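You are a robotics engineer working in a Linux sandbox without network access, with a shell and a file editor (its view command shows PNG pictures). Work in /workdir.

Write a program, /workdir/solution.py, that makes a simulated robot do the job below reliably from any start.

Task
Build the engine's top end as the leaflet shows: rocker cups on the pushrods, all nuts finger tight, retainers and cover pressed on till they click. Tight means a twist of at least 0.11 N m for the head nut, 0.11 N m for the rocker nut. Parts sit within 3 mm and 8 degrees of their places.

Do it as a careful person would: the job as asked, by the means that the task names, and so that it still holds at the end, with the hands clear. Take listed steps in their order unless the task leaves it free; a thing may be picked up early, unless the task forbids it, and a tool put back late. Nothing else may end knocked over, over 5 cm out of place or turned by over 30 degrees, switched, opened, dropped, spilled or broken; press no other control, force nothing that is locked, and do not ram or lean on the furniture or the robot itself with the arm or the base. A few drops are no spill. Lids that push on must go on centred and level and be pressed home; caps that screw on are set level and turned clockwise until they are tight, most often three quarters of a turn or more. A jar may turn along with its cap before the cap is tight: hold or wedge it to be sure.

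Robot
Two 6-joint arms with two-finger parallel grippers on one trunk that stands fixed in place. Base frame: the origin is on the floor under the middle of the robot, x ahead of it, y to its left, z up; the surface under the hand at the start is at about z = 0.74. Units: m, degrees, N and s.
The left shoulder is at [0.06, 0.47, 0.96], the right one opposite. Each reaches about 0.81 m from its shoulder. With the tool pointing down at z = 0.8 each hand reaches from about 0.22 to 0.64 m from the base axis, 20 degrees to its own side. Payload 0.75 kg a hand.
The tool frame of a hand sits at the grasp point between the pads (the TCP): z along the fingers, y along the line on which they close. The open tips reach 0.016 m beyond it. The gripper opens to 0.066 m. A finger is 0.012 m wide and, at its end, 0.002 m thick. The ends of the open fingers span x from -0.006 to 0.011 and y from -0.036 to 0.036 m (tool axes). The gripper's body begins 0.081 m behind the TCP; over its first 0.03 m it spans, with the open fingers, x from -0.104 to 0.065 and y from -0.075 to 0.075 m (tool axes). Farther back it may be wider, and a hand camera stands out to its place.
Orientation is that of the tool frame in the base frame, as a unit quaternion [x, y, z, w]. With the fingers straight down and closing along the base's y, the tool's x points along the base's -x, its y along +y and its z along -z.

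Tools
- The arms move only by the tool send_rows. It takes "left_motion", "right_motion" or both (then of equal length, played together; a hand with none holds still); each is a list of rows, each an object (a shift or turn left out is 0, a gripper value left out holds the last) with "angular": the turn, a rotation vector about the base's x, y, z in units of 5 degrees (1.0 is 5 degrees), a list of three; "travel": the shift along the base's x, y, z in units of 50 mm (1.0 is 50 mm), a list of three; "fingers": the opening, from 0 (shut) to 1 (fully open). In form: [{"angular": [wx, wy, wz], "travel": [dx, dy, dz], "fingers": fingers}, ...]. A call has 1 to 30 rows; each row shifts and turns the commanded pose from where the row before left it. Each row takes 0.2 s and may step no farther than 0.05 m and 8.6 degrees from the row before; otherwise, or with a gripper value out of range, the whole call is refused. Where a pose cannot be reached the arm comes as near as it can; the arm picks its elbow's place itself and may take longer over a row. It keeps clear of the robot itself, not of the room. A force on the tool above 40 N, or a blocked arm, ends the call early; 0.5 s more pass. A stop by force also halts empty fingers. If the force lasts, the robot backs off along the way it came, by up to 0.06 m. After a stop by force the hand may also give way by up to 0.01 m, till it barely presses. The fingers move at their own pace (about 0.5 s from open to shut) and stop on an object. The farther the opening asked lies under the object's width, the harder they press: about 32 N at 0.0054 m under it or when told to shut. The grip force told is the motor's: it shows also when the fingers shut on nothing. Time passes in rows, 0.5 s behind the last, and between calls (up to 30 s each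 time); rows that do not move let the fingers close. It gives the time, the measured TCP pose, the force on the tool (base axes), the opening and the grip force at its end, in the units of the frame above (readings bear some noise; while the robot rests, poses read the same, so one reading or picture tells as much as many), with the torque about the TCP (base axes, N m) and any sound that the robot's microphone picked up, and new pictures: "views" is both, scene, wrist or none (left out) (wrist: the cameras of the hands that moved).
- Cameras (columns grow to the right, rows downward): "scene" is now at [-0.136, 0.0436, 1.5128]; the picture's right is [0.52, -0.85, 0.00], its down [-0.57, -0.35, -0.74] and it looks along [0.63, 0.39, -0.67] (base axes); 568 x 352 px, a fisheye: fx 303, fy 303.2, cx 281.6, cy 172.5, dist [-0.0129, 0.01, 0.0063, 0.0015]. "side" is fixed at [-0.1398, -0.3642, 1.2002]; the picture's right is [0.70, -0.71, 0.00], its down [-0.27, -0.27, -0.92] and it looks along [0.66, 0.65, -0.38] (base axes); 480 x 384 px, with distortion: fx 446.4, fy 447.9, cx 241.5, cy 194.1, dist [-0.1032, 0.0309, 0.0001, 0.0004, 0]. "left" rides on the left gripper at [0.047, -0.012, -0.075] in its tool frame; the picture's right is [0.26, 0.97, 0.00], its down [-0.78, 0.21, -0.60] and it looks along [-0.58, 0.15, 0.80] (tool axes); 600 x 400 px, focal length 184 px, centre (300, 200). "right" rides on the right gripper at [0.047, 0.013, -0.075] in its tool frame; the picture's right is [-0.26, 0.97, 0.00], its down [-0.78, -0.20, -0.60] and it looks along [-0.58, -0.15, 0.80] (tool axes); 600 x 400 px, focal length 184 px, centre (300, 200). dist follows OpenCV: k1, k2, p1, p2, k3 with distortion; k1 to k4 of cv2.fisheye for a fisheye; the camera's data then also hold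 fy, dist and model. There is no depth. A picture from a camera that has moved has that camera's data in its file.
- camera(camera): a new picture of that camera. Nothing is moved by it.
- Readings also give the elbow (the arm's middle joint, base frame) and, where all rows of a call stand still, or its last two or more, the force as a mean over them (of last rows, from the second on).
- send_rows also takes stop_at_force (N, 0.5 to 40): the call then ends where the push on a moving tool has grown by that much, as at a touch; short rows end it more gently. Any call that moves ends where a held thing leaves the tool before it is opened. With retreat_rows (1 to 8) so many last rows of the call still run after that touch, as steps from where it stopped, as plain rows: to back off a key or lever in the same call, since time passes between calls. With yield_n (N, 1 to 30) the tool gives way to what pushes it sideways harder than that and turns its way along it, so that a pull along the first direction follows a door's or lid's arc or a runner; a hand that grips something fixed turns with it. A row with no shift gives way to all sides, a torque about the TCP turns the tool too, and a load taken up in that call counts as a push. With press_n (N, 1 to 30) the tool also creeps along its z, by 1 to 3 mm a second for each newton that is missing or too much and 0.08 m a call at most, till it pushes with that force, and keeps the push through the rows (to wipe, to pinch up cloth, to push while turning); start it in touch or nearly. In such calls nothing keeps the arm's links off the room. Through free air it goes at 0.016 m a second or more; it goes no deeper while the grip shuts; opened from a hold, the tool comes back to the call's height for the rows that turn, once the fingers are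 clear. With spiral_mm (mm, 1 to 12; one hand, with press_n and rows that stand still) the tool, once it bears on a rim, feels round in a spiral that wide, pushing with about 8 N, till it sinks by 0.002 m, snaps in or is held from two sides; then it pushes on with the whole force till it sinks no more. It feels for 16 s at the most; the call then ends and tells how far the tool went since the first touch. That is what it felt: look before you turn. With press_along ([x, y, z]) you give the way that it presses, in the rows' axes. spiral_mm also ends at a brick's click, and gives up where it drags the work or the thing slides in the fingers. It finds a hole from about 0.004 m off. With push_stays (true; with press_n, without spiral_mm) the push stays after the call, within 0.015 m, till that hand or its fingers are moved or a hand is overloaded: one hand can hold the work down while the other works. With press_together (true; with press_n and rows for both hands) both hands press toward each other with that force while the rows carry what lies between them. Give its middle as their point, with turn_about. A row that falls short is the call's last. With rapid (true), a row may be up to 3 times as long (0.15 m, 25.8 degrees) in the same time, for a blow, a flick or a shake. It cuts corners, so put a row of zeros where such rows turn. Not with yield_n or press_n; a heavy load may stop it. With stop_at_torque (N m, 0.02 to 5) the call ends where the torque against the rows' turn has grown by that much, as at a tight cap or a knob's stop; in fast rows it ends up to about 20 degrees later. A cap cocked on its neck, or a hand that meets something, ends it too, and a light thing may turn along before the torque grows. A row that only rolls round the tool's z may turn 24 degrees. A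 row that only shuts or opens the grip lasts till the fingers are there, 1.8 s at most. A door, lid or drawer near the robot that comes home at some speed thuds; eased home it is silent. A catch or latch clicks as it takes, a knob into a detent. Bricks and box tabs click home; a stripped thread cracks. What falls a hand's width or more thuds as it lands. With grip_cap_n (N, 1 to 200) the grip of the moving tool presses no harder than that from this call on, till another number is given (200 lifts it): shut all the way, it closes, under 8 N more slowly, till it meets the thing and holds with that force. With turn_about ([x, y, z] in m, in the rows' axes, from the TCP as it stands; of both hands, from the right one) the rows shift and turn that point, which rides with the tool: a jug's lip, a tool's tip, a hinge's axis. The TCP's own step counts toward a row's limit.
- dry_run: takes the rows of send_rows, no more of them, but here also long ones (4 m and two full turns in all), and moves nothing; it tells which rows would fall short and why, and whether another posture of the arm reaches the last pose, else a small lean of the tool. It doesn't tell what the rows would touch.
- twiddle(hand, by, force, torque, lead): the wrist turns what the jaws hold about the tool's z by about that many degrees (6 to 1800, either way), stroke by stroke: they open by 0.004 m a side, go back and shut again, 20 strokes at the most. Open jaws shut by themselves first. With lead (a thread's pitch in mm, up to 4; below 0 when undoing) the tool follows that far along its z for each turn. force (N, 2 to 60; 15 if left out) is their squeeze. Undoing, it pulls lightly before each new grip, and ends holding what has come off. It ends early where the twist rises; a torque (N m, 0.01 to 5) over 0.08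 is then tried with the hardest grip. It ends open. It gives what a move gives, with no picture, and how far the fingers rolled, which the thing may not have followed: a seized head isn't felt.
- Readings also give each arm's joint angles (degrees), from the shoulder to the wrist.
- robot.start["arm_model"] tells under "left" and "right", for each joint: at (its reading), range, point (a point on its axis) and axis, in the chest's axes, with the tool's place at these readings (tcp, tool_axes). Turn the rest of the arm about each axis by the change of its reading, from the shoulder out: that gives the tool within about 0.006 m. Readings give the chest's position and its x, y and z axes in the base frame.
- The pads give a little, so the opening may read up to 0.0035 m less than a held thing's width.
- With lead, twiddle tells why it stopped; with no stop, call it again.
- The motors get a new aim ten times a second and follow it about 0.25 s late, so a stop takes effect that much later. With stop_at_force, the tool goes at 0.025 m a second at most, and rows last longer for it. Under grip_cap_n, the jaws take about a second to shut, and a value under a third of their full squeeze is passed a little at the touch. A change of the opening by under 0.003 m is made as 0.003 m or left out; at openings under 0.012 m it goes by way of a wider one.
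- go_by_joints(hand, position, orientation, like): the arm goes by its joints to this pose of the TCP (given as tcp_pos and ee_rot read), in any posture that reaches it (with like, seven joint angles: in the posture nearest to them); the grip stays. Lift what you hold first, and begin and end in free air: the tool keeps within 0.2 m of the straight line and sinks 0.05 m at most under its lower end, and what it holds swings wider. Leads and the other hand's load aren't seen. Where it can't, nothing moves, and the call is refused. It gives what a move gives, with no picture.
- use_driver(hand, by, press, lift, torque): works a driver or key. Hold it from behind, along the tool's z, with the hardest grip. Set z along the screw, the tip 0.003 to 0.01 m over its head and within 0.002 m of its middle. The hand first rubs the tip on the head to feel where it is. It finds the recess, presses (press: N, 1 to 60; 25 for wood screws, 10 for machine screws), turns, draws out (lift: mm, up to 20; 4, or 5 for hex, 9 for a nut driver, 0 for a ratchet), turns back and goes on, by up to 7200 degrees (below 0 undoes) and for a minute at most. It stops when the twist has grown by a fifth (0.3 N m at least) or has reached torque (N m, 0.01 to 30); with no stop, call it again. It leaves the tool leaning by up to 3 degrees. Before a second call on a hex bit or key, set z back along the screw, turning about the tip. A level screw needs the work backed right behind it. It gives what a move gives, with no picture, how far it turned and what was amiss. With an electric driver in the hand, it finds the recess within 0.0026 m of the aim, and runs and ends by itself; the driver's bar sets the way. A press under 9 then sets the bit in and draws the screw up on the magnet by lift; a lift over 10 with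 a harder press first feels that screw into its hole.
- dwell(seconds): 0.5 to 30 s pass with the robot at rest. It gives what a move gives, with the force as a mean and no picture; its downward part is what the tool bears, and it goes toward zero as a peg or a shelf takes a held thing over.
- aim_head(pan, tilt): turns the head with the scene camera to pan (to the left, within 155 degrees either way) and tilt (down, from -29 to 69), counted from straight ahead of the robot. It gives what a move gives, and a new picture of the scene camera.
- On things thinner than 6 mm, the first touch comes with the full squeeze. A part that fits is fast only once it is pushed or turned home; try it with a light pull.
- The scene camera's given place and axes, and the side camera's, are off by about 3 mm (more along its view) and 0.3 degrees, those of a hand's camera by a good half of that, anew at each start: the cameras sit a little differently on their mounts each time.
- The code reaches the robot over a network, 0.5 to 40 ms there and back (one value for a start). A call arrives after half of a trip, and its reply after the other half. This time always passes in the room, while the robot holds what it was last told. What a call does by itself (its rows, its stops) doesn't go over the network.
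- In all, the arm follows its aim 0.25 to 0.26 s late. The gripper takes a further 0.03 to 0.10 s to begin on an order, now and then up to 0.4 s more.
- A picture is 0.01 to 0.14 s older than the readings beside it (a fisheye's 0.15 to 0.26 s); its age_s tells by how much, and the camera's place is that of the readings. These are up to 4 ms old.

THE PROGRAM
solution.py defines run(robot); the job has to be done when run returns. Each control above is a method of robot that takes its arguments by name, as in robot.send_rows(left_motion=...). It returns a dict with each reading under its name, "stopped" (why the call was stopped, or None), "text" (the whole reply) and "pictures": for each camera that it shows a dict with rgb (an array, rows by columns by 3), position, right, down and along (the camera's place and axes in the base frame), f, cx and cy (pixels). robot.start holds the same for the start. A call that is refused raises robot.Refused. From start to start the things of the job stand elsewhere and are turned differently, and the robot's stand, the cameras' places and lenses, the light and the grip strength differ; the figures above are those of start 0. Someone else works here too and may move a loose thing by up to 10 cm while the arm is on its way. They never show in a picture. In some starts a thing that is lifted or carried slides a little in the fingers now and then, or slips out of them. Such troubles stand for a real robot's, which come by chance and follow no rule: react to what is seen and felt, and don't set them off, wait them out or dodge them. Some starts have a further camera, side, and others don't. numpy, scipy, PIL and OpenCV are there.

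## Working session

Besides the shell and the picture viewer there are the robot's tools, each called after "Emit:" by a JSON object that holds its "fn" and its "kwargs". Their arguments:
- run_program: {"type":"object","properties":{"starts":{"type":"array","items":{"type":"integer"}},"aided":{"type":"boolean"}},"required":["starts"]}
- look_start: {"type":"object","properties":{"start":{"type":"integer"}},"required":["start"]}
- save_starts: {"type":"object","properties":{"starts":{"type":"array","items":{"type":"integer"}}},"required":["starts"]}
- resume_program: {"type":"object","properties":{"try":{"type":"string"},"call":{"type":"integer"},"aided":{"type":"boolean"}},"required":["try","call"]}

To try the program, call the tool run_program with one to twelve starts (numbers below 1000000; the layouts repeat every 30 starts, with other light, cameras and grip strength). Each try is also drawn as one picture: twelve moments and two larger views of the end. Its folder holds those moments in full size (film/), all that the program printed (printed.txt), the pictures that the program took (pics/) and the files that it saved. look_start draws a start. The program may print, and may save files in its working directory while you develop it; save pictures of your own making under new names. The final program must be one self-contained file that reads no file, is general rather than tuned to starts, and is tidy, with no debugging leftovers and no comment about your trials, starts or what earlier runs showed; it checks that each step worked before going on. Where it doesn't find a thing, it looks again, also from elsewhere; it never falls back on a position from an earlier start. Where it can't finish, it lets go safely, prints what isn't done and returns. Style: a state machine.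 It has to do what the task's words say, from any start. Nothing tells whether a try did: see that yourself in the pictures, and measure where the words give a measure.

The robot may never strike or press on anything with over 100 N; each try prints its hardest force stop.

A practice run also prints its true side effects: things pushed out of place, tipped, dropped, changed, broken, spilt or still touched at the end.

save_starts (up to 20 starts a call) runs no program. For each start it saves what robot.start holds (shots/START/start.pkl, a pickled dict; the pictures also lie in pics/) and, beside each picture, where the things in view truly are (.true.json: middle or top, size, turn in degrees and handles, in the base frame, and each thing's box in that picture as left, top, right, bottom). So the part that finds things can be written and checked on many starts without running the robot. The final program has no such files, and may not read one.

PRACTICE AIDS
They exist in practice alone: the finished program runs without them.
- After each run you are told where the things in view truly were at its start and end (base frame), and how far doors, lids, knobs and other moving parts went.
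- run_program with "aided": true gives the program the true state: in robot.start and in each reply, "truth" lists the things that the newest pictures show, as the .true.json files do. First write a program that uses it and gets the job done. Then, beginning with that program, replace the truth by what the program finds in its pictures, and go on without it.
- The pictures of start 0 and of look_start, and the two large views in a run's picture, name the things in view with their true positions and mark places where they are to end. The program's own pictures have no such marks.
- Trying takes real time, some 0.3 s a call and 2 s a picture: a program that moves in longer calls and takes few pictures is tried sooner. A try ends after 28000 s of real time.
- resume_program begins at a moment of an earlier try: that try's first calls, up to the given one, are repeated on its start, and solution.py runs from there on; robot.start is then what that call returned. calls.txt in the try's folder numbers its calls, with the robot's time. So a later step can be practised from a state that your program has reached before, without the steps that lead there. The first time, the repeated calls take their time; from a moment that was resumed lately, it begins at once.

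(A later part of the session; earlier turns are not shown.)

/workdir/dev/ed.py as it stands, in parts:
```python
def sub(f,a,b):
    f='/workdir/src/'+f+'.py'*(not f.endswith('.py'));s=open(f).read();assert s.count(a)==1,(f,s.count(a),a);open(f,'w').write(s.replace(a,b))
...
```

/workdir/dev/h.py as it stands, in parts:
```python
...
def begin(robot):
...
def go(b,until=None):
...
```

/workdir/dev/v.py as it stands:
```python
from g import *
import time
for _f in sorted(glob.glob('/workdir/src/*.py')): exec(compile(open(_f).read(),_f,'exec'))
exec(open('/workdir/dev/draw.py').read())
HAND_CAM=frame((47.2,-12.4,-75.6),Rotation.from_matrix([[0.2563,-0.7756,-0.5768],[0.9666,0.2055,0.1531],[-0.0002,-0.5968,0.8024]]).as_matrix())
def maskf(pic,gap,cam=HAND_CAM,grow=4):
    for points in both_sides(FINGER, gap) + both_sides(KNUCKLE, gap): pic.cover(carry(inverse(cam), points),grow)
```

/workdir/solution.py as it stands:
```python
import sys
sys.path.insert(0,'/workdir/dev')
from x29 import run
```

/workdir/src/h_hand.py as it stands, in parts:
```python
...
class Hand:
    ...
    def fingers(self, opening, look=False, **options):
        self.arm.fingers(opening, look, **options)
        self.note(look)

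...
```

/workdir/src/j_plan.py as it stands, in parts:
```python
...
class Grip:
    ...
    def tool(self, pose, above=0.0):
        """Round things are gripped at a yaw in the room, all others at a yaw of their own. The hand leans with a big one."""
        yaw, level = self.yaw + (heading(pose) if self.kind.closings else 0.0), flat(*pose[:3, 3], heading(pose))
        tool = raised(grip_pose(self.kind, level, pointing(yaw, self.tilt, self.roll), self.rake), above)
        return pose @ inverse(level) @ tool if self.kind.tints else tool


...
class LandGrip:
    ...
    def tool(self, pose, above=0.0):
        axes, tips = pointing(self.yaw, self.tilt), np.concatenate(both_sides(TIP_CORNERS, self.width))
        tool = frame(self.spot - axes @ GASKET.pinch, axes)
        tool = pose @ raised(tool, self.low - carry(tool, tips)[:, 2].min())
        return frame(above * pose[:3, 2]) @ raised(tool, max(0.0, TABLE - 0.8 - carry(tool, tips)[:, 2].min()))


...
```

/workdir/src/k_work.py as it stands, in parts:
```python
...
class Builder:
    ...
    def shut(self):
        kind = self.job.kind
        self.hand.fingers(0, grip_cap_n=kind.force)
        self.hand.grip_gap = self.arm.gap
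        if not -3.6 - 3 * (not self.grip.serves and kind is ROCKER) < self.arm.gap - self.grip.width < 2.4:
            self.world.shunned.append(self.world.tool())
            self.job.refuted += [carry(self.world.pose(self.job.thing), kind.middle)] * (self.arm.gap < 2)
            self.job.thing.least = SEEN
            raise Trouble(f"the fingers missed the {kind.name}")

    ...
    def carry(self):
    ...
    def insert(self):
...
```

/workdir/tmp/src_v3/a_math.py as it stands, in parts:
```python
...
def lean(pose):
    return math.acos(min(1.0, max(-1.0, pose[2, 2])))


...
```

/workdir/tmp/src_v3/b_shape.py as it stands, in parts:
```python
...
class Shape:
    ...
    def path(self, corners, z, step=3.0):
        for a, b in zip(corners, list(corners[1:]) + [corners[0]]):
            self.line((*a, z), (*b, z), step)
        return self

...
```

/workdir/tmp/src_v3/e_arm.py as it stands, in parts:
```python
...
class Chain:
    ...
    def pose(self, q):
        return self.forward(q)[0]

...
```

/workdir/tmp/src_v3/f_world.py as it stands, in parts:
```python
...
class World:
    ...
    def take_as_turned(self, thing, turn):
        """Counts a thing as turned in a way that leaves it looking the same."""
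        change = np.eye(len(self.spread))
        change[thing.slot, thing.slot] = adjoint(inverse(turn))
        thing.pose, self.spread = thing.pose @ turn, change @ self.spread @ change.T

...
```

View /workdir/tmp/m.png

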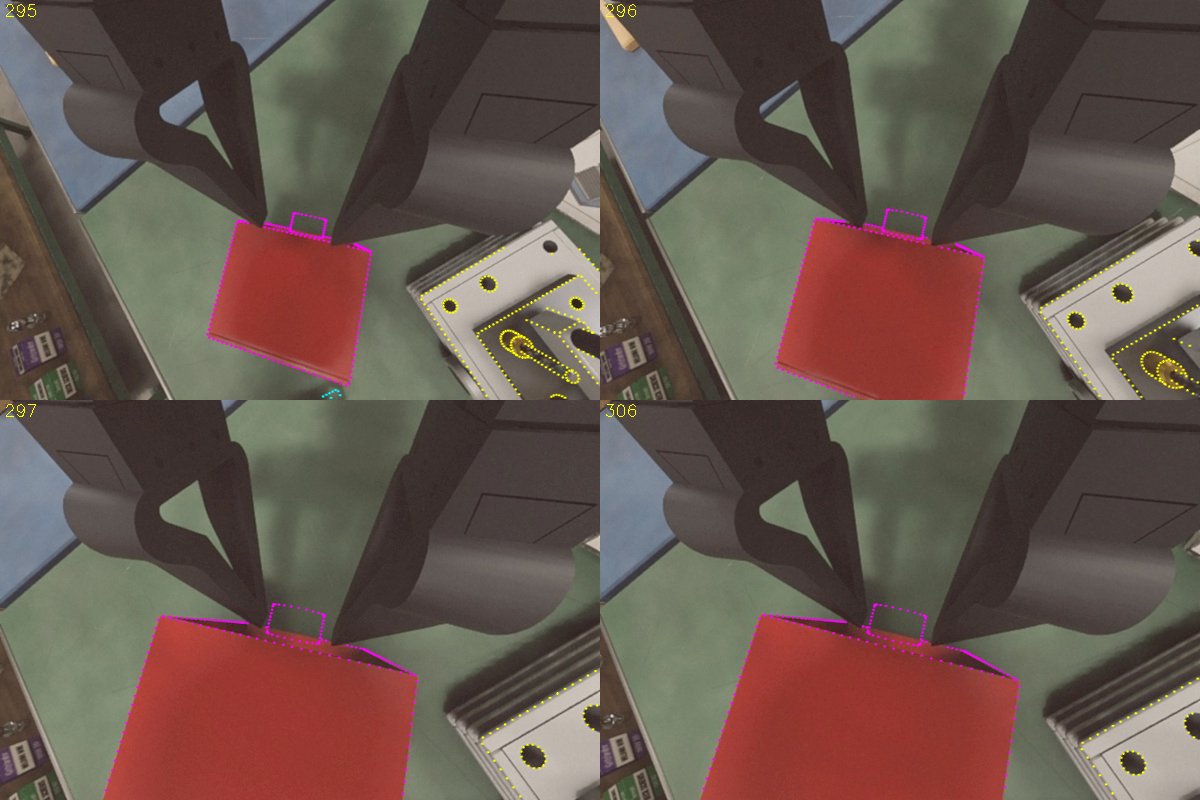

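```bash
cd /workdir; grep -n "COVER_SIDES" src/*; cat src/i_survey.py; grep -n "def take_as_turned" -A14 src/f_world.py; grep -n "def reconsider" -A28 src/f_world.py; grep -n "def lay" -A12 src/f_world.py
```

```text
src/c_parts.py:185:COVER_SIDES = [flat(z=37) @ frame(axes=spin((0, angle * DEG, 0))) @ flat(z=-37) for angle in (90, 180, 270)]
src/g_find.py:142:            best = max([best] + [found for found in (judge(best[0] @ side, False) for side in COVER_SIDES) if found[1]], key=evidence)
# ------------------------------------------------------------------ looking for things

RIGHT_REST = (300.0, -480.0, 1030.0)
LOOKOUT = frame((290, 500, 1080), pointing(0))
HEAD_AIMS = ((28, 48), (40, 52), (15, 44))


def stances_round(place, distances, heights, tilts):
    """Poses of the tool all round a place, with the camera looking toward it."""
    return [frame(place + height * UP - distance * spin(yaw * UP)[:, 0], pointing(yaw, tilt * DEG))
            for yaw in np.radians(range(-150, 151, 30)) for distance in distances for height in heights for tilt in tilts]


class Scout:
    """Finds the big things with the head's camera, and all else with the hand's."""

    def __init__(self, robot, hand):
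        self.robot, self.hand, self.world = robot, hand, hand.world
        self.table = WORK_AREA     # the places on the table that the arm reaches
        self.ground = WORK_AREA    # those amid the kit

    def clear_view(self):
        """Parks the right arm, which has no part in the work, and lifts the left one out of the head's view."""
        arm, reply = self.hand.arm, self.robot.start
        for _ in range(4):
            shift = np.array(RIGHT_REST) - np.array(reply["right_tcp_pos"]) * 1000
            count = int(norm(shift) / 30)
            if count:
                reply = arm.take(self.robot.send_rows(right_motion=[{"travel": (shift / (count + 1) / 50).tolist()}] * (count + 1), views="none"))
        arm.relax()
        self.hand.note(False)
        self.hand.follow(self.hand.timed([arm.q, self.world.solve(LOOKOUT)])[0], OPEN)

    def find_big(self, things):
        """Looks for big things on the table, from three aims of the head if need be. Returns those not found."""
        world, missing = self.world, list(things)
        for pan, tilt in HEAD_AIMS:
            picture = Picture(self.robot.aim_head(pan=pan, tilt=tilt)["pictures"]["scene"])
            back = inverse(picture.pose)
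            tints = picture.tints(carry(back, WORK_AREA[abs(WORK_AREA[:, :2] - (450, 350)).max(1) < 220]))
            places = table_places(picture, picture.pose, tints)
            places = places[norm((places - world.chain.shoulder)[:, :2], axis=1) < REACH + WRIST]
            self.table = places if self.table is WORK_AREA else np.unique(np.r_[self.table, places], axis=0)
            for thing in list(missing):
                for other in world.things:
                    if other.kind.tints and other.parent is None and other not in missing:
                        picture.cover(carry(back @ other.pose, other.kind.skin), 1)
                pose, support = find_from_afar(picture, picture.pose, tints, thing.kind, world.family(thing), (), places)
                if support > 0.3:
                    world.put(thing, None, pose, slack((6, 6, 1), (0.1, 0.1, 1.5)))
                    missing.remove(thing)
            if not missing:
                break
        return missing

    def find_kit(self):
        world, kit = self.world, {}
        for kind in (BLOCK, TRAY, GASKET, COVER, LEAFLET, CYLINDER_HEAD):
            kit[kind] = [world.add(kind, np.eye(4))]
            kit[kind][0].watched = kind is not LEAFLET
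        big = list(world.things)
        for kind, places in TRAY_PLACES.items():
            kit[kind] = [world.add(kind, flat(x, y), kit[TRAY][0]) for x, y in places]
        for thing in self.find_big(big):
            if thing.kind is not LEAFLET:
                raise Trouble(f"the {thing.kind.name} is nowhere to be seen")
            world.things.remove(thing)
        hull = cv2.convexHull(np.concatenate([carry(thing.pose, thing.kind.skin)[:, :2] for thing in big if thing.watched]).astype(np.float32))
        self.ground = np.array([place for place in WORK_AREA[::2] if cv2.pointPolygonTest(hull, place[:2], True) > 22])
        return kit

    def gauge_arm(self, kit):
        """Learns where the fingers are in the hand's picture, and how the arm's readings err."""
        world, hand = self.world, self.hand
        block, tray = world.pose(kit[BLOCK][0])[:3, 3], carry(world.pose(kit[TRAY][0]), (0, 60, 0))
        world.observe(Picture(self.robot.camera(camera="left")["pictures"]["left"]), HAND, finger_shape(hand.arm.gap), least=0.3)
        hand.travel(frame((block[0] - 30, block[1], TABLE + 300), pointing(0)), look=False)
        picture = Picture(self.robot.camera(camera="left")["pictures"]["left"])
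        world.mask_fingers(picture, hand.arm.gap)
        everything = Shape()
        for thing, shape in world.shapes().items():
            everything.add(shape, world.pose(thing))
        world.observe(picture, None, everything, least=0.25, blur=(4, 0.5), count=10)
        world.study(picture, hand.arm.gap)
        for (x, y, _), height, yaw, tilt in ((block, 230, -70, 5), (tray, 170, -40, 20), (block, 200, 50, 15), (block, 170, 0, 0)):
            goal = hand.drawn_in(frame((x, y, TABLE + height), pointing(yaw * DEG, tilt * DEG)))
            if world.solve(goal) is not None:
                hand.travel(goal)

    def find_anew(self, thing):
        """Finds a big thing that has been shifted, along with all that is on it."""
        before = heading(thing.pose)
        self.hand.travel(LOOKOUT, look=False)
        if self.find_big([thing]):
            raise Trouble(f"the {thing.kind.name} is nowhere to be seen")
        if math.cos(heading(thing.pose) - before) < 0:
            self.world.take_as_turned(thing, flat(yaw=math.pi))
        for height in (300, 240):
            self.hand.travel(self.hand.drawn_in(frame((*thing.pose[:2, 3] - (40, 0), TABLE + height), pointing(0))))

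    def tell_way_round(self, thing):
        """From afar a big thing looks much the same either way round; the hand's picture decides."""
        pose = self.world.pose(thing) @ flat(yaw=math.pi)
        self.world.reconsider(self.hand.picture, thing, pose, slack((5, 5, 1), (0.5, 0.5, 2)), 0.05)

    def aimed_at(self, place, distance, yaws):
        """Poses of the tool from which the camera has a place in its free view, beside the fingers."""
        toward = math.atan2(*(place - self.world.chain.shoulder)[1::-1])
        target = self.world.mount[:3, 3] + distance * unit((-0.2, 0.07, 1))
        turns = [pointing(toward + yaw * DEG, tilt * DEG) for tilt in (0, 15, 30, 45) for yaw in yaws]
        return [frame(place - axes @ target, axes) for axes in turns]

    def look_close(self, thing, pose, home=None, scene=None):
        """Tells whether a thing is about at pose, and learns how it lies there."""
        kind, place = thing.kind, carry(pose, thing.kind.middle)
        self.world.lay(thing, pose)
        self.hand.view(thing, [tool for far in (135, 175) for tool in self.aimed_at(place, far + kind.size, range(-120, 121, 40))], OPEN)
        pose, score = Scene(self.world, self.hand.picture, thing, place, self.table).find(25 + kind.size / 3, home, other=scene)
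        if score < (0.33 if kind.size < 50 else 0.44):
            return False
        self.world.lay(thing, pose)
        thing.least = FAINT
        return True

    def find_again(self, thing, around, home, refuted):
        """Looks for a stray thing from more and more places; refuted gathers the spots that turn out to be something else."""
        world, hand = self.world, self.hand
        around = np.r_[around[:2], TABLE + 10]
        lookouts = [(around, yaw) for yaw in (0, 75, -75)] + [(around + 130 * spin(bearing * DEG * UP)[:, 0], 0) for bearing in range(0, 360, 60)]
        for place, yaw in lookouts:
            stances = hand.usable([tool for far in (250, 320) for tool in self.aimed_at(place, far + thing.kind.size / 3, [yaw])], OPEN)
            if stances:
                hand.travel(stances[0], OPEN)
            scene = Scene(world, hand.picture, thing, around, self.table)
            pose, score = scene.find(270, home, refuted)
            if score > 0.27:
                if self.look_close(thing, pose, home, scene):
                    return
                refuted.append(carry(pose, thing.kind.middle))
        if thing.kind.tints:
            hand.travel(LOOKOUT, look=False)
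            if not self.find_big([thing]):
                return
        refuted.clear()
        raise Trouble(f"the {thing.kind.name} is nowhere to be seen")
148:    def take_as_turned(self, thing, turn):
149-        """Counts a thing as turned in a way that leaves it looking the same."""
150-        change = np.eye(len(self.spread))
151-        change[thing.slot, thing.slot] = adjoint(inverse(turn))
152-        thing.pose, self.spread = thing.pose @ turn, change @ self.spread @ change.T
153-
154-    def lay(self, thing, pose):
155-        """A loose thing has been found at pose; a long or flat one may be propped up at one end."""
156-        give = 3 if thing.kind in (PUSHROD, GASKET) and carry(pose, thing.kind.middle)[2] > TABLE + 5 else 1
157-        self.put(thing, None, pose, slack((1.5, 1.5, give), (give, give, 4), frame(thing.kind.middle, pose[:3, :3].T)))
158-
159-    def correct(self, change):
160-        self.errors += change[:18]
161-        self.flange, self.mount = moved(self.flange, change[FLANGE]), moved(self.mount, change[MOUNT])
162-        for thing in self.things:
240:    def reconsider(self, picture, thing, pose, motions, margin):
241-        """Takes a thing to be at another pose, if the picture bears that out better by margin."""
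242-        fit = picture.fit(thing.shape, inverse(self.camera()) @ pose, motions, self.screens(thing, self.shapes()))
243-        if fit.length >= 25 and fit.support >= max(0.45, (thing.support or 0) + margin):
244-            self.put(thing, thing.parent, inverse(self.pose(thing.parent)) @ self.camera() @ fit.pose, motions / 2)
245-            thing.support = fit.support
246-
247-    def sight_rod(self, picture, thing, may_slide):
248-        """A pushrod swings or slides easily between the pads, and only its ends show which, and by how much."""
249-        guess, screens = inverse(self.mount) @ thing.pose, self.screens(thing, self.shapes())
250-        picture = picture.without(screens, (thing.shape, guess))
251-        ways = [slack((0.3, 0.2, 0), (0.4, 3, 0), inverse(thing.pose) @ flat(3, 0, 7)), slack((0.2, 0.2, 2.5), (0.2, 0.2, 0))]
252-        swung, slid = (picture.fit(ROD_ENDS, guess, way, screens, 10) for way in ways)
253-        self.loosen(thing, ways[bool(may_slide and slid.evidence > swung.evidence and not has_risen(thing, guess, slid.pose))])
254-        self.observe(picture, thing, ROD_ENDS, screens, count=10)
255-
256-    def touched_down(self, thing, early):
257-        """The tip of a held rod has met something that much sooner than expected, so it lies farther off than it looked."""
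258-        tip, axis = thing.pose[:3, 3], thing.pose[:3, 2]
259-        pivot, sight = tip + axis * (axis @ ((3, 0, 7) - tip)), unit(tip - self.mount[:3, 3])
260-        tip = tip - sight * early / (self.tool()[2, :3] @ sight)
261-        thing.pose = frame(tip, swing(axis, unit(pivot - tip)) @ thing.pose[:3, :3])
262-
263-    def study(self, picture, gap):
264-        """Fits all watched things in a picture of the hand's camera, the best seen first."""
265-        self.mask_fingers(picture, gap)
266-        shapes = self.shapes()
267-        lengths = {thing: self.length_in_view(picture, thing, shapes, self.tool()) for thing in shapes}
268-        for thing in sorted(shapes, key=lambda t: -lengths[t]):
154:    def lay(self, thing, pose):
155-        """A loose thing has been found at pose; a long or flat one may be propped up at one end."""
156-        give = 3 if thing.kind in (PUSHROD, GASKET) and carry(pose, thing.kind.middle)[2] > TABLE + 5 else 1
157-        self.put(thing, None, pose, slack((1.5, 1.5, give), (give, give, 4), frame(thing.kind.middle, pose[:3, :3].T)))
158-
159-    def correct(self, change):
160-        self.errors += change[:18]
161-        self.flange, self.mount = moved(self.flange, change[FLANGE]), moved(self.mount, change[MOUNT])
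162-        for thing in self.things:
163-            thing.pose = moved(thing.pose, change[thing.slot])
164-
165-    def tell(self, slopes, misses, sigmas):
166-        """Takes in what is known without a picture: slopes times the unknowns should come to misses."""
```

```bash
cd /workdir; cat src/g_find.py; sed -n 120,200p src/c_parts.py
```

```text
# ------------------------------------------------------------------ finding the big things from afar

WORK_AREA = np.mgrid[120:860:8.0, -350:950:8.0, TABLE:TABLE + 1].reshape(3, -1).T


def table_places(picture, camera, tints):
    """The places of the work area that lie within the outline of the table's top."""
    green = sample(tints["table"], picture.project(carry(inverse(camera), WORK_AREA))[:, None])[:, 0] > 0.6
    grid = green.reshape(len(np.unique(WORK_AREA[:, 0])), -1).astype(np.uint8)
    grid = cv2.morphologyEx(grid, cv2.MORPH_OPEN, np.ones((4, 4), np.uint8))
    if not grid.any():
        return WORK_AREA
    patches = cv2.connectedComponents(grid)[1]
    sizes = np.bincount(patches[patches > 0])
    grid = (sizes[patches] > sizes.max() / 12).astype(np.uint8)
    cv2.fillConvexPoly(grid, cv2.convexHull(cv2.findNonZero(grid)), 1)
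    return WORK_AREA[cv2.erode(grid, np.ones((5, 5), np.uint8)).ravel() > 0]


def colour_peaks(picture, camera, tints, kind, places, count):
    """The places, out of a list, round which the picture shows the colours of a kind of thing."""
    back, score = inverse(camera), np.zeros(len(places))
    for name, points, weight in kind.tints:
        where = picture.project(carry(back, places[:, None] + points + kind.rest * UP))
        score += weight * sample(tints[name] * picture.free, where).mean(1)
    peaks = []
    while len(peaks) < count and score.max() > 0.2:
        peaks.append((places[score.argmax()] + kind.rest * UP, score.max()))
        score[norm(places - places[score.argmax()], axis=1) < 45] = 0
    return peaks


def find_from_afar(picture, camera, tints, kind, shape, screens, places):
    """The pose of a big thing that stands somewhere on the table, and how well the picture bears it out."""
    back, best = inverse(camera), (None, 0.0)
    centred = Shape().add(shape, flat(*-kind.at[:2] * (kind is TRAY)))
    peaks = colour_peaks(picture, camera, tints, kind, places, 14)
    for rank, (place, score) in enumerate(peaks):
        if best[1] > 0.4 and (rank > 2 or score < 0.7 * peaks[0][1]):
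            break
        size = np.ptp(shape.edges[:, :2], axis=0).max()
        yaws = np.arange(-120 * DEG, -60 * DEG, 0.03) if kind is LEAFLET else np.arange(0, kind.period, 14 / size)
        guesses = [flat(*place, yaw) for yaw in yaws]
        for _, pose in picture.sweep(centred, camera, guesses, 150 if kind is LEAFLET else 0.1 * size + 12, 3 + size / 150)[:6]:
            fit = picture.fit(centred, back @ pose, slack((3, 3, 1), (0, 0, 3)), screens, 1)
            if fit.support > best[1]:
                pose = camera @ fit.pose @ flat(*-kind.at[:2] * (kind is TRAY))
                best = flat(*pose[:2, 3], TABLE + kind.rest, heading(pose)), fit.support
    return best


class Scene:
    """The hand's picture, cleared of all that the other things account for, in which a stray thing is looked for."""

    def __init__(self, world, picture, thing, around, table):
        self.kind, self.around, self.room = thing.kind, around, Room(world, [thing])
        self.camera, self.back = world.camera(), inverse(world.camera())
        picture, self.screens = copy.copy(picture), []
        picture.free = picture.free.copy()
        for other in world.things:
            skin = carry(self.back @ world.pose(other), other.kind.skin)
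            if self.kind is GASKET and other.kind not in (TRAY, LEAFLET):    # it may lie on them, and its colour tells it apart
                continue
            if other.kind is TRAY and self.kind is not GASKET:
                self.screens.append((other.shape, self.back @ world.pose(other)))
            elif other is not thing and other.kind is not STAND and skin[:, 2].max() > 10:
                picture.cover(skin[skin[:, 2] > 10], 2 + (other.kind is LEAFLET) * 4)
        self.picture = picture.without(self.screens, (Shape(), np.eye(4)))
        self.places = np.mgrid[-280:281:2.5, -280:281:2.5, 0:1].reshape(3, -1).T + around
        self.places[:, 2] = self.room.floor(self.places)
        seen = carry(self.back, self.places)
        on_table = cKDTree(table[:, :2]).query(self.places[:, :2], distance_upper_bound=7)[0] < 7
        self.in_view = (seen[:, 2] > 40) & (norm(seen, axis=1) < 450) & on_table
        self.stain = self.picture.stain(self.kind, seen[self.in_view & (self.places[:, 2] == TABLE)][::7])

    def spots(self, around, span, refuted):
        """The places within span round a place at which the thing's colour shows most."""
        places, side = self.places + min(self.kind.width, self.kind.height) / 2 * UP, math.isqrt(len(self.places))
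        stain = sample(self.stain, self.picture.project(carry(self.back, places)).reshape(side, side, 2)) * self.in_view.reshape(side, side)
        blur = (2 + self.kind.size / 6) / 2.5
        score = (cv2.GaussianBlur(stain, (0, 0), blur) - cv2.GaussianBlur(stain, (0, 0), 3 * blur)).ravel()
        away = norm((places - around)[:, :2], axis=1)
        score *= (away < span) / (1 + (away / 200) ** 2)
        for place in refuted:
            score[norm((places - place)[:, :2], axis=1) < 12] = 0
        spots, least = [], max(0.015, 0.25 * score.max())
        while len(spots) < 5 and score.max() > least:
            spots.append(places[score.argmax()])
            score[norm(places - spots[-1], axis=1) < 10 + self.kind.size / 2] = 0
        return spots

    def guesses(self, spot):
        """The poses in which the thing may rest near a spot, as far as they run with the picture's edges."""
        kind, found = self.kind, []
        for rest in kind.rests:
            period = (kind.period or 0.1) if lean(rest) < 0.1 else math.pi * (2 - kind.even)
            for level in set(self.room.floor(spot + disc(kind.size / 2, 0)).round()):
                if abs(level - spot[2]) < 40:
                    poses = [flat(*spot[:2], level, yaw) @ rest for yaw in np.arange(0, period, min(7 / kind.size, 0.35))]
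                    found += self.picture.sweep(kind.shape, self.camera, poses, 6 + kind.size / 4, 1.2 + kind.size / 80)[:2]
        return [pose for _, pose in sorted(found, key=lambda f: -f[0])[:12]]

    def sheets(self, span):
        """The poses, at any slant, in which the gasket has the outline of a patch of its colour."""
        rim, poses = np.array([(-62.0, 52, 0), (62, 52, 0), (62, -52, 0), (-62, -52, 0)]), []
        for corners in [corners for level in (0.4, 0.8) for corners in self.picture.quadrangles(self.stain > level)]:
            for first in range(4):
                _, turns, shifts, _ = cv2.solvePnPGeneric(rim, np.roll(corners, first, 0), np.eye(3), None, flags=cv2.SOLVEPNP_IPPE)
                poses += [self.camera @ frame(shift[:, 0], spin(turn[:, 0])) @ flat(z=-2) for turn, shift in zip(turns, shifts)]
        near = [pose for pose in poses if norm((pose[:3, 3] - self.around)[:2]) < span]
        return [pose for pose in near if lean(pose) < 80 * DEG and TABLE - 25 < pose[2, 3] < TABLE + 140]

    def weigh(self, guess, at_home=False):
        """The thing's pose near a guess, and how well the picture bears it out; at home it may stand in a hole."""
        kind, picture = self.kind, self.picture
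        motions = slack(3, 4) if kind.tints else slack((1.5, 1.5, 0.7), (2, 2, 4), frame(kind.middle, guess[:3, :3].T))
        fit = picture.fit(kind.shape, self.back @ guess, motions, self.screens, 2)
        whole = np.minimum(picture.outline(kind.shape, fit.pose, anywhere=True)[2], 4).sum()
        contrast = picture.stands_out(self.stain, carry(fit.pose, kind.skin))
        score = fit.support * min(1.0, fit.length / (0.6 * whole + 1)) * (0.5 + 0.7 * contrast)
        likely = contrast > 0.2 if kind is GASKET else 1.25 if at_home else self.room.bears(kind, self.camera @ fit.pose)
        return self.camera @ fit.pose, score * likely

    def find(self, span, home=None, refuted=(), other=None):
        """The likeliest pose of the thing within span, and its score; another scene that shows the place has a say in it."""
        scenes = [self] + [other] * bool(other)
        guesses = [guess for scene in scenes for spot in scene.spots(self.around, span, refuted) for guess in scene.guesses(spot)]
        if self.kind is GASKET:
            guesses += [guess for scene in scenes for guess in scene.sheets(span)]
        if home is not None and norm((home[:3, 3] - self.around)[:2]) < span:
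            guesses.append(home)

        def judge(guess, at_home):
            poses, scores = zip(*[scene.weigh(guess, at_home) for scene in scenes])
            return poses[np.argmax(np.multiply(scores, (1.3, 1)[:len(scores)]))], np.mean(scores) * (min(scores) > 0), at_home

        def evidence(found):
            return sum(scene.picture.fit(self.kind.shape, scene.back @ found[0], slack(1, 1), scene.screens, 0).evidence for scene in scenes)

        best = max([(None, 0.0, False)] + [judge(guess, guess is home) for guess in guesses], key=lambda found: found[1])
        if best[1] and self.kind is COVER:    # nearly a cube, it shows only by its knob which way it lies
            best = max([best] + [found for found in (judge(best[0] @ side, False) for side in COVER_SIDES) if found[1]], key=evidence)
        elif best[1] and self.kind.tints:    # a big thing looks much the same either way round
            best = max(best, judge(best[0] @ flat(yaw=math.pi), best[2]), key=lambda found: found[1])
        return best[:2]
    axes = swing(up, UP)
    points = skin @ axes.T
    return frame(-np.r_[(points.min(0) + points.max(0))[:2] / 2, points[:, 2].min()], axes)


SIDE = (0.0, 1.0, 0.0)


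class Kind:
    """A sort of thing: how it looks, and how the fingers take it."""

    def __init__(self, name, shape, height, period=None, rest=0.0, tints=(), width=0.0, closings=None,
                 at=(0.0, 0.0), low=0.0, pinch=(3.3, 15.0), spare=12.0, force=200, tilt=0, weight=0.0, pitch=0.0, clicks=False,
                 rise=30.0, ups=(UP,), even=False, topple=18):
        self.name, self.shape, self.height = name, shape, height
        self.skin = shape.skin()
        self.size = np.ptp(self.skin, axis=0).max()
        self.middle = (self.skin.min(0) + self.skin.max(0)) / 2
        self.period = period and period * DEG    # the turn after which it looks the same; None if it is round
        self.keyed = (period or 0) >= 180        # it goes on one way round only
        self.rest = rest                         # height of its origin over the table, where it is laid out
        self.tints = tints                       # colour, points that show it, weight
        self.width = width                       # between the pads
        self.closings = closings                 # headings of the line on which the fingers close; None for any
        self.at = np.array([*at, 0.0])           # the middle of the grip, seen from above
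        self.low = low                           # how far over its origin the fingertips stay
        self.pinch = np.array([pinch[0], 0.0, pinch[1]])    # the point of the tool that comes over or on that middle
        self.spare = spare                       # the fingers come this much wider than the part
        self.force = force
        self.tilt = tilt                         # the best lean of the hand, in degrees
        self.weight = weight
        self.rise = rise                         # that frees it from what it stands in
        self.pitch = pitch                       # of its thread
        self.clicks = clicks                     # it is pressed on till it clicks
        self.plain = not (pitch or clicks)       # it is only set in its place
        self.rests = [resting(self.skin, up) for up in ups]    # the ways in which it may come to lie
        self.even = even                         # its two ends are alike
        self.topple = topple * DEG               # let go at this lean from a way of lying, it still settles into it
        self.over_end = frame((0, 0, height), np.diag([1.0, -1.0, -1.0]))


BLOCK = Kind("block", block_shape(), STUD, 360, DECK, [("metal", disc(50, 0), 1), ("blue", disc(95, -75, 70), 4)])
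TRAY = Kind("tray", tray_shape(), 35, 360, 10, [("wood", disc(115, 0), 1)], at=(3, 89))
LEAFLET = Kind("leaflet", leaflet_shape(), 262, 360, 0, [("paper", disc(60, 40) * (2.5, 0.3, 1), 1)])
PLINTH = Kind("robot", Shape().solid(-150, 172, -700, 700, 760, 836).rod(60, 470, 100, 836, 960), 0)
STAND = Kind("stand", Shape().solid(-45, -31, -52, 52, -14, 0).solid(31, 45, -52, 52, -14, 0).solid(-45, 45, -7, 7, -14, -11), 0, 180, 14)
GASKET = Kind("gasket", gasket_shape(), 2, 360, 14, [("copper", disc(55, 2), 1)],
              39.5, range(0, 360, 90), low=-3.5, pinch=(3.0, 12.0), spare=9.0, force=14)
CYLINDER_HEAD = Kind("head", head_shape(), 89, 360, 0, [("metal", disc(60, HEAD), 1), ("table", disc(110, 0, 90), 0.5)],
                     55.5, (0, 180), (0, -1.5), HEAD + 8, (3.3, 12.0), 11.0, tilt=32, weight=7.0)
COVER = Kind("cover", cover_shape(), 88.8, 180, 0, [("red", disc(40, 55), 1)], 28, low=75.5, pinch=(2.0, 10.0), spare=16.0, clicks=True,
             ups=(UP, SIDE, (1, 0, 0), (0.53, 0, -0.85), (0, 0.44, -0.9), (0, 0.01, -1)))
DOWEL = Kind("dowel", Shape().rod(0, 0, 4.9, 0.6, 19.2, top=False, foot=True).ring(0, 0, 20, 4.25, 16), 20, width=10, low=11,
             ups=(UP, SIDE), even=True, topple=12)
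HEAD_NUT = Kind("head nut", nut_shape(7.35, 4.85, 22, 8.55), 22, 60, width=13, closings=range(30, 360, 60), low=7, pinch=(0.0, 8.0),
                pitch=1.25, ups=(UP, (0, 1, -0.1)))
SPRING = Kind("spring", Shape().rod(0, 0, 9.5, 1, 22.4, foot=True).ring(0, 0, 22.4, 7.7, 20), 22, width=19.5, low=9, pinch=(2.5, 10.0),
              ups=(UP, SIDE), even=True)
RETAINER = Kind("retainer", Shape().rod(0, 0, 9.9, 0, 7.8, foot=True).ring(0, 0, 7.8, 3.5), 8, width=19.8, low=3.0, clicks=True,
                ups=(UP, SIDE), even=True, topple=36)
PUSHROD = Kind("pushrod", rod_shape((3, 107)), 110, width=6, low=85, pinch=(3.0, 7.0), spare=14.0, rise=50.0, ups=(SIDE,), even=True, topple=45)
ROCKER = Kind("rocker", rocker_shape(), 15, 360, width=14.9, closings=(0, 180), low=2.5, pinch=(3.0, 12.0), spare=11.0,
              ups=(UP, (1, 0, 0), (-1, 0, 0), (0, 0.06, -1)), topple=36)
ROCKER_NUT = Kind("rocker nut", nut_shape(7.95, 3.55, 14), 14, 60, width=13.8, closings=range(30, 360, 60), low=3, pinch=(0.0, 10.0),
                  pitch=1.0, ups=(UP, SIDE), even=True)
COVER_SIDES = [flat(z=37) @ frame(axes=spin((0, angle * DEG, 0))) @ flat(z=-37) for angle in (90, 180, 270)]
ROD_ENDS = rod_shape((3, 21), (98, 107))

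TRAY_PLACES = {
    DOWEL: [(-87, 180), (-37, 180)],
    HEAD_NUT: [(-87, 0), (-29, 0), (29, 0), (87, 0)],
    SPRING: [(-87, 120), (-37, 120)],
    RETAINER: [(-87, 60), (-37, 60)],
    PUSHROD: [(33, 180), (88, 180)],
    ROCKER: [(23, 90.7), (68, 90.7)],
    ROCKER_NUT: [(110, 60), (110, 120)],
}

# ------------------------------------------------------------------ the hand (tool frame)

OPEN = 66.0
```

```bash
cd /workdir; cat dev/h.py; cat dev/stub.sh; cat dev/ed.py; ls runs/079_start106 | grep -E '^ck_0(28|29|30)'; sed -n '290,300p' runs/079_start106/calls.txt | cut -c1-160
```

```text
"""Development harness: logging, checkpoints."""
import os
for _k in ('OMP_NUM_THREADS','OPENBLAS_NUM_THREADS'): os.environ[_k]='1'
from v import *
from rec import *
import v as _v, io, re, sys
np.set_printoptions(suppress=True,linewidth=200,precision=2)
KINDS={k.name:k for k in vars(_v).values() if isinstance(k,Kind)}
LOG=[None]
def log(*a):
    if LOG[0] is None: LOG[0]=open('log.txt','w')
    print(*a,file=LOG[0],flush=True)
QUIET=[False];NOTES=[]
def both(*a):
    if sys.exc_info()[0] and issubclass(sys.exc_info()[0],ValueError): log(traceback.format_exc())
    log('!!',*a)
    if not QUIET[0]: print(*a)
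    elif not re.search('DROP|let fall',str(a[0])): NOTES.append('['+str(a[0])[:40]+']')
_v.print=both
class P(pickle.Pickler):
    def persistent_id(s,o):
        if isinstance(o,Kind): return 'k'+o.name
        if isinstance(o,(Rec,Play)): return 'robot'
        if isinstance(o,Picture): return 'none'
        if isinstance(o,Shape):
            for k in KINDS.values():
                if k.shape is o: return 's'+k.name
        if isinstance(o,np.ndarray) and o.ndim==3 and o.dtype==np.uint8: return 'none'
def save(b,tag=''):
    with open('ck_%04d_%.2f.pkl'%(b.robot.n,b.hand.arm.reply['t']),'wb') as f: P(f).dump((b,b.robot.n))
def restore(path,robot):
    class U(pickle.Unpickler):
        def persistent_load(s,i): return robot if i=='robot' else None if i=='none' else KINDS[i[1:]] if i[0]=='k' else KINDS[i[1:]].shape
    b,robot.n=U(open(path,'rb')).load();return upgrade(b)
def begin(robot):
    robot=Rec(robot)
    if robot.start['t']>1:
        c=glob.glob('/workdir/runs/*_start%s/ck_*.pkl'%os.getcwd().split('start')[-1]);c=[f for f in c if abs(float(f.split('_')[-1][:-4])-robot.start['t'])<12]
        for f in sorted(c,reverse=True):
            b=restore(f,robot)
            if np.abs(np.array(b.hand.arm.reply['left_joint angles'])-robot.start['left_joint angles']).max()<1.2:
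                both('resumed',f);b.arm.__dict__.setdefault('commanded',b.arm.chain.pose(b.arm.aim));robot.base=robot.n;robot._put('resumed',{},f)
                [setattr(j,'idle',getattr(j,'idle',[])) or setattr(j,'strokes',getattr(j,'strokes',0)) for j in b.jobs];b.hand.picture=Picture(robot.start['pictures']['left']);b.world.mask_fingers(b.hand.picture,b.arm.gap);return b
        raise SystemExit('no checkpoint')
    return Builder(robot)
def pose6(p): return '%s %s'%(p[:3,3].round(1),(spin_vector(p[:3,:3])/DEG).round(1))
def state(hand):
    r=hand.arm.reply
    return 'F%s gap %.1f/%.0fN'%(np.array(r['left_ft_force']).round(0).astype(int),hand.arm.gap,r['left_grasp_force'])
def sups(w): return ' '.join('%s:%.2f'%(t.kind.name.replace(' ','')[:7],t.support) for t in w.things if t.watched and t.support is not None)
def extra(r):
    keep=[l for l in r['text'].split('\n') if not re.match(r'(t|(left|right) joints allow.*|stops so far.*|(left|right)_mean force|left_\w+( angles)?|right_\w+( angles)?|chest \w+|head pan, tilt|truth)\s*:',l)]
    return ' | '.join(keep)[:300]
B=[None]
def off():
    b=B[0]
    if b is None or b.job is None: return ''
    o=b.offset()
    return 'OFF '+pose6(o) if norm(o[:2,3])<15 else ''
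def wrap_method(cls,name):
    f=getattr(cls,name)
    def g(s,*a,**k):
        r=f(s,*a,**k);w=s.world
        e=''
        if a and isinstance(a[0],np.ndarray) and a[0].shape==(4,4):
            d=difference(w.tool(),a[0]);e='err %s %s'%((carry(w.tool(),(0,0,TIP))-carry(a[0],(0,0,TIP))).round(1),(d[3:]/DEG).round(1))
        look=k.get('look',name in('travel','look'))
        log(' ',s.robot.n,'t%.0f'%s.arm.reply['t'],name,e,state(s),sups(w) if look else '',('held %s %.0f'%(s.held.pose[:3,3].round(1),180-lean(s.held.pose)/DEG)) if s.held and look else '',off() if look else '')
        return r
    setattr(cls,name,g)
for n in('line','travel','fingers','look'): wrap_method(Hand,n)
_take=Arm.take
def take(s,reply):
    e=extra(reply) if 'text' in reply and reply is not s.robot.start else ''
    if e: log('    >>',s.robot.n,e)
    return _take(s,reply)
Arm.take=take
_roll=Arm.roll
def roll(s,angle,*a,**k):
    q=s.q[5];r=_roll(s,angle,*a,**k);b=B[0];e=''
    if b and s.reply.get('truth'):
        p=b.seat();t=[t for t in s.reply['truth'] if t['name']==b.job.kind.name and np.hypot(t['centre'][0]*1000-p[0,3],t['centre'][1]*1000-p[1,3])<20]
        if t: e='true %s %s'%(t[0]['yaw'],t[0]['centre'][2])
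    log(' ',s.robot.n,'t%.0f roll %.0f>%.0f tw %.2f'%(s.reply['t'],q/DEG,s.q[5]/DEG,s.twist()),state(b.hand) if b else '',e);return r
Arm.roll=roll
_note=Hand.note
def note(s,look):
    _note(s,look)
    if look and sys._getframe(1).f_code.co_name=='screw': log(' ',s.robot.n,'seen',sups(s.world),off(),'miss',(difference(s.world.tool(),B[0].over_nut())*[1,1,1,57,57,57]).round(1))
Hand.note=note
_slip=World.allow_slip
def slip(s,pic,thing,shapes):
    p=thing.pose;_slip(s,pic,thing,shapes)
    if p is not thing.pose: log('    SLIP',pose6(thing.pose@inverse(p)),(thing.pose[:3,3]-p[:3,3]).round(1))
World.allow_slip=slip
_find=Scene.find
def find(s,*a,**k):
    t=time.process_time();r=_find(s,*a,**k);NOTES.append('%.2f/%d'%(r[1],lean(r[0])/DEG) if r[0] is not None else '-');log('    found %.2f'%r[1],pose6(r[0])+' lean %.0f'%(lean(r[0])/DEG) if r[0] is not None else '','%.0fs'%(time.process_time()-t));return r
Scene.find=find
_study=World.study
def study(s,pic,gap):
    _study(s,pic,gap)
    if B[0]:
        back=inverse(s.camera());sh=s.shapes()
        uv=[pic.project(carry(back@s.pose(t),pic.outline(sh[t],back@s.pose(t),s.screens(t,sh))[0])).astype(np.float32) for t in sh]
        pickle.dump((uv,[t.kind.name for t in sh],cv2.imencode('.jpg',pic.rgb[:,:,::-1],[1,95])[1]),open('ov_%04d.pkl'%B[0].robot.n,'wb'))
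World.study=study
_spot=_v.choose_spot
def spot(*a):
    t=time.process_time();r=_spot(*a);held=r[0]@a[1].pose;NOTES.append('set');log('    spot tool lean %.0f'%(180-lean(r[0])/DEG),'part lean %.0f'%(lean(held)/DEG),'settles',pose6(r[1]),'%.0fs'%(time.process_time()-t));return r
_v.choose_spot=spot
def upgrade(b):
    """old checkpoints"""
    b.hand.__dict__.setdefault('grip_gap',b.arm.gap if b.hand.held else 0.)
    b.world.__dict__.setdefault('shunned',[]);b.scout.__dict__.setdefault('table',WORK_AREA[(WORK_AREA[:,1]>-130)&(WORK_AREA[:,0]>200)])
    for t in b.world.things: t.__dict__.setdefault('least',SEEN)
    for j in b.jobs: j.__dict__.setdefault('refuted',[]);j.__dict__.setdefault('until',j.stop);j.__dict__.setdefault('felt',False)
    if b.job and b.job.home is None: b.job.home=b.world.pose(b.job.thing)
    g=getattr(b,'grip',None)
    if g is not None and not hasattr(g,'serves'): b.grip=Grip(g.kind,g.yaw,g.tilt,g.roll,g.rake)
    if not hasattr(b.scout,'ground'):
        pts=np.concatenate([carry(b.world.pose(t),t.kind.skin)[:,:2] for t in b.world.things if t.kind.tints and t.kind is not LEAFLET or t.kind is STAND]).astype(np.float32)
        hull=cv2.convexHull(pts);b.scout.ground=np.array([p for p in WORK_AREA[::2] if cv2.pointPolygonTest(hull,p[:2],True)>22])
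    return b
def go(b,until=None):
    B[0]=b;t0=time.process_time();last=None
    while b.state:
        if b.state!='survey' and b.robot.n!=last and b.state in('approach','carry','insert','start_nut','recover','search','tighten','press','check','regrip'): save(b);last=b.robot.n
        st=b.state;log('==',b.robot.n,st,b.job.kind.name if b.job else '','left',len(b.jobs),'tries',b.job.tries if b.job else 0,'cpu %.0f'%(time.process_time()-t0))
        b.step()
        if b.state=='recover' and b.hand.has_lost_hold():
            r=b.robot.camera(camera='scene');key=b.job.kind.name.split()[-1]
            both('DROP',b.job.kind.name,'at',b.robot.n,'t',b.arm.reply['t'],pose6(b.world.pose(b.job.thing)),'home',pose6(b.job.home),[(t['centre'],t.get('size'),t.get('yaw')) for t in r.get('truth',[]) if t['name'].endswith(key) or key=='rocker' and t['name']=='rocker arm'])
        if st=='approach' and getattr(b,'grip',None): g=b.grip;log('    %s yaw %.0f tilt %.0f rake %.0f'%(type(g).__name__,g.yaw/DEG,g.tilt/DEG,getattr(g,'rake',0)),(b.arm.q/DEG).round(0),pose6(b.world.pose(b.job.thing)))
        if until and until(b): save(b);break
def run(robot): go(begin(robot))
printf "import sys\nsys.path.insert(0,'/workdir/dev')\nfrom ${1:-h} import run\n" > /workdir/solution.py
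def sub(f,a,b):
    f='/workdir/src/'+f+'.py'*(not f.endswith('.py'));s=open(f).read();assert s.count(a)==1,(f,s.count(a),a);open(f,'w').write(s.replace(a,b))
def between(f,a,b,new):
    f='/workdir/src/'+f+'.py'*(not f.endswith('.py'));s=open(f).read();i=s.index(a);j=s.index(b,i+1) if b else len(s);open(f,'w').write(s[:i]+new+s[j:])
ck_0286_1430.10.pkl
ck_0289_1435.10.pkl
ck_0291_1447.30.pkl
ck_0294_1476.80.pkl
ck_0298_1518.40.pkl
ck_0301_1523.40.pkl
ck_0307_1533.40.pkl
290 1442.2 s send_rows
291 1447.3 s send_rows
292 1454.2 s send_rows
293 1456.1 s send_rows
294 1476.8 s send_rows
295 1512.5 s send_rows
296 1514.4 s send_rows
297 1517.3 s send_rows
298 1518.4 s send_rows
299 1519.2 s go_by_joints
300 1520.1 s send_rows
```

```bash
cd /workdir; python3 - <<'E'
import sys; sys.path.insert(0,'dev')
from ed import *
sub('k_work','''        kind = self.job.kind
        self.hand.fingers(0, grip_cap_n=kind.force)
        self.hand.grip_gap = self.arm.gap
        if not -3.6 - 3 * (not self.grip.serves and kind is ROCKER) < self.arm.gap - self.grip.width < 2.4:
            self.world.shunned.append(self.world.tool())
            self.job.refuted += [carry(self.world.pose(self.job.thing), kind.middle)] * (self.arm.gap < 2)
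            self.job.thing.least = SEEN
''','''        world, thing, kind = self.world, self.job.thing, self.job.kind
        self.hand.fingers(0, grip_cap_n=kind.force)
        self.hand.grip_gap = self.arm.gap
        if not -3.6 - 3 * (not self.grip.serves and kind is ROCKER) < self.arm.gap - self.grip.width < 2.4:
            world.shunned.append(world.tool())
            thing.least = SEEN
            if self.arm.gap < 2 and kind is COVER and abs(lean(world.pose(thing)) - 90 * DEG) < 20 * DEG:
                world.take_as_turned(thing, COVER_SIDES[1])    # the knob is at the other end
            elif self.arm.gap < 2:
                self.job.refuted.append(carry(world.pose(thing), kind.middle))
''')
E
cat > dev/x30.py <<'E'
from h import *
def run(robot):
    b=begin(robot);go(b,lambda b:b.state in('carry','finish','report') or b.job.tries>10)
    print(b.state,b.job.tries,NOTES)
E
sh dev/stub.sh x30; python3 dev/lint.py; cat dev/v.py
```

```text
unused local axes slack
unused local origin slack
unused local side rod
unused local a skin
unused local x skin
unused local y skin
unused local r skin
undefined self top
undefined points top
undefined best top
undefined pose top
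undefined half top
undefined inside top
undefined r top
unused local points without
unused local directions without
unused local tint tints
unused local total tints
unused local axis roll
unused local back screens
unused local swing allow_slip
unused local place find_from_afar
unused local room usable
unused local points usable
unused local sizes usable
unused local hull find_kit
unused local toward aimed_at
unused local target aimed_at
unused local place find_again
unused local yaw find_again
unused local points stance_cost
unused local sizes stance_cost
unused local others open_spots
unused local world carry
unused local hover carry
unused globals {'run'}
unknown attrs ['product', 'start', 'Refused', 'send_rows', 'go_by_joints', 'query', 'aim_head']
unused attrs []
long lines [] 2567
from g import *
import time
for _f in sorted(glob.glob('/workdir/src/*.py')): exec(compile(open(_f).read(),_f,'exec'))
exec(open('/workdir/dev/draw.py').read())
HAND_CAM=frame((47.2,-12.4,-75.6),Rotation.from_matrix([[0.2563,-0.7756,-0.5768],[0.9666,0.2055,0.1531],[-0.0002,-0.5968,0.8024]]).as_matrix())
def maskf(pic,gap,cam=HAND_CAM,grow=4):
    for points in both_sides(FINGER, gap) + both_sides(KNUCKLE, gap): pic.cover(carry(inverse(cam), points),grow)
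```

Emit:
{"fn": "resume_program", "kwargs": {"try": "079_start106", "call": 294}}

```text
start 106: the program ran to its end; ended at 1648 s after 44 calls; force stops 0; side effects: wj valve cover is still touched; picture: runs/080_start106/film.png
truly, at the start (base frame, m): locating dowel middle [0.559, 0.13, 0.76], turned -105.0 degrees; locating dowel middle [0.546, 0.082, 0.76], turned -105.0 degrees; copper head gasket middle [0.305, 0.578, 0.755], turned -102.0 degrees; cylinder head middle [0.511, 0.569, 0.784], turned -99.0 degrees; valve spring middle [0.501, 0.145, 0.761], turned -105.0 degrees; engine pushrod middle [0.529, 0.014, 0.805], turned -105.0 degrees; rocker arm middle [0.446, 0.046, 0.757], turned -105.0 degrees; valve spring middle [0.488, 0.097, 0.761], turned -105.0 degrees; engine pushrod middle [0.515, -0.039, 0.805], turned -105.0 degrees; rocker arm middle [0.435, 0.002, 0.757], turned -105.0 degrees; head nut middle [0.385, 0.175, 0.761], turned -105.0 degrees; head nut middle [0.37, 0.119, 0.761], turned -105.0 degrees; head nut middle [0.355, 0.063, 0.761], turned -105.0 degrees; head nut middle [0.341, 0.007, 0.761], turned -105.0 degrees; spring retainer middle [0.443, 0.16, 0.754], turned -105.0 degrees; rocker nut middle [0.451, -0.046, 0.757], turned -105.0 degrees
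truly, at the end (base frame, m): locating dowel middle [0.559, 0.13, 0.76], turned -105.0 degrees; locating dowel middle [0.546, 0.082, 0.76], turned -105.0 degrees; copper head gasket middle [0.293, 0.578, 0.755], turned -110.0 degrees; cylinder head middle [0.511, 0.569, 0.784], turned -99.0 degrees; valve spring middle [0.501, 0.145, 0.761], turned -105.0 degrees; engine pushrod middle [0.529, 0.014, 0.805], turned -105.0 degrees; rocker arm middle [0.446, 0.046, 0.757], turned -105.0 degrees; valve spring middle [0.488, 0.097, 0.761], turned -105.0 degrees; engine pushrod middle [0.515, -0.039, 0.805], turned -105.0 degrees; rocker arm middle [0.435, 0.002, 0.757], turned -105.0 degrees; head nut middle [0.385, 0.175, 0.761], turned -105.0 degrees; head nut middle [0.37, 0.119, 0.761], turned -105.0 degrees; head nut middle [0.355, 0.063, 0.761], turned -105.0 degrees; head nut middle [0.341, 0.007, 0.761], turned -105.0 degrees; spring retainer middle [0.443, 0.16, 0.754], turned -105.0 degrees; rocker nut middle [0.451, -0.046, 0.757], turned -105.0 degrees
resumed /workdir/runs/079_start106/ck_0294_1476.80.pkl
grasp: the fingers missed the cover
grasp: the fingers missed the cover
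carry 7 ['1.03/91', '0.88/91', 'set', '0.90/0']
```

```bash
cd /workdir; grep -E '^==|Grip|!!|gap .*/2[0-9]N|spot' runs/080_start106/log.txt | cut -c1-170; echo "head 4" > tmp/arg; sh dev/stub.sh x29; sed -n '/== .* recover/,$p' runs/078_start112/log.txt | grep -E '^==|FORCED|!!' | head -30 | cut -c1-150
```

```text
!! resumed /workdir/runs/079_start106/ck_0294_1476.80.pkl
== 294 approach cover left 1 tries 3 cpu 0
    SideGrip yaw 0 tilt -28 rake 0 [-36.  55.  47.   2. 107.   3.] [378.5 696.2 778.4] [-28.9  86.2  29.4]
== 295 grasp cover left 1 tries 3 cpu 0
  298 t1489 fingers  F[-2  0  1] gap 0.0/26N   
!! grasp: the fingers missed the cover
== 298 recover cover left 1 tries 4 cpu 1
== 301 approach cover left 1 tries 4 cpu 1
    SideGrip yaw 180 tilt 48 rake 0 [-35.   8. 146.   7. -21.  -1.] [437.7 741.  779.1] [ 29.1 -86.9  28.8]
== 303 grasp cover left 1 tries 4 cpu 1
== 306 search cover left 1 tries 4 cpu 2
== 308 approach cover left 1 tries 5 cpu 47
    SideGrip yaw 0 tilt -28 rake 0 [-36.  57.  45.   2. 109.   2.] [382.4 698.4 780.5] [-30.7  87.   27.8]
== 309 grasp cover left 1 tries 5 cpu 48
  315 t1577 fingers  F[ 4  4 -1] gap 0.0/26N   
!! grasp: the fingers missed the cover
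== 315 recover cover left 1 tries 6 cpu 49
== 318 approach cover left 1 tries 6 cpu 49
    SideGrip yaw 180 tilt 48 rake 0 [-35.   8. 146.   8. -20.  -2.] [440.7 743.1 779.7] [ 105.7   34.2 -105.8]
== 320 grasp cover left 1 tries 6 cpu 49
== 323 lift cover left 1 tries 6 cpu 50
== 324 regrip cover left 1 tries 6 cpu 50
    spot tool lean 42 part lean 0 settles [296. 274. 740.] [  0.   0. 120.] 1s
== 333 approach cover left 1 tries 7 cpu 67
    Grip yaw -12 tilt 0 rake 0 [ 38.   3. 126.   2.  53.  29.] [294.2 278.5 739.9] [ -0.1  -0.1 -61.5]
== 334 grasp cover left 1 tries 7 cpu 67
== 337 lift cover left 1 tries 7 cpu 68
== 75 recover head left 16 tries 1 cpu 56
== 78 search head left 16 tries 1 cpu 57
== 80 approach head left 16 tries 2 cpu 81
== 81 grasp head left 16 tries 2 cpu 82
!! grasp: the fingers missed the head
== 84 recover head left 16 tries 3 cpu 82
== 87 approach head left 16 tries 3 cpu 82
== 88 grasp head left 16 tries 3 cpu 83
!! grasp: the fingers missed the head
== 91 recover head left 16 tries 4 cpu 84
== 94 approach head left 16 tries 4 cpu 84
== 95 grasp head left 16 tries 4 cpu 84
!! grasp: the fingers missed the head
== 98 recover head left 16 tries 5 cpu 85
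== 101 approach head left 16 tries 5 cpu 85
== 102 grasp head left 16 tries 5 cpu 86
!! grasp: the fingers missed the head
== 105 recover head left 16 tries 6 cpu 86
== 108 approach head left 16 tries 6 cpu 86
== 109 grasp head left 16 tries 6 cpu 87
!! grasp: the fingers missed the head
== 112 recover head left 16 tries 7 cpu 87
== 115 approach head left 16 tries 7 cpu 88
== 116 grasp head left 16 tries 7 cpu 88
!! grasp: the fingers missed the head
== 120 recover head left 16 tries 8 cpu 89
== 123 approach head left 16 tries 8 cpu 89
== 124 grasp head left 16 tries 8 cpu 90
!! grasp: the fingers missed the head
== 127 recover head left 16 tries 9 cpu 90
```

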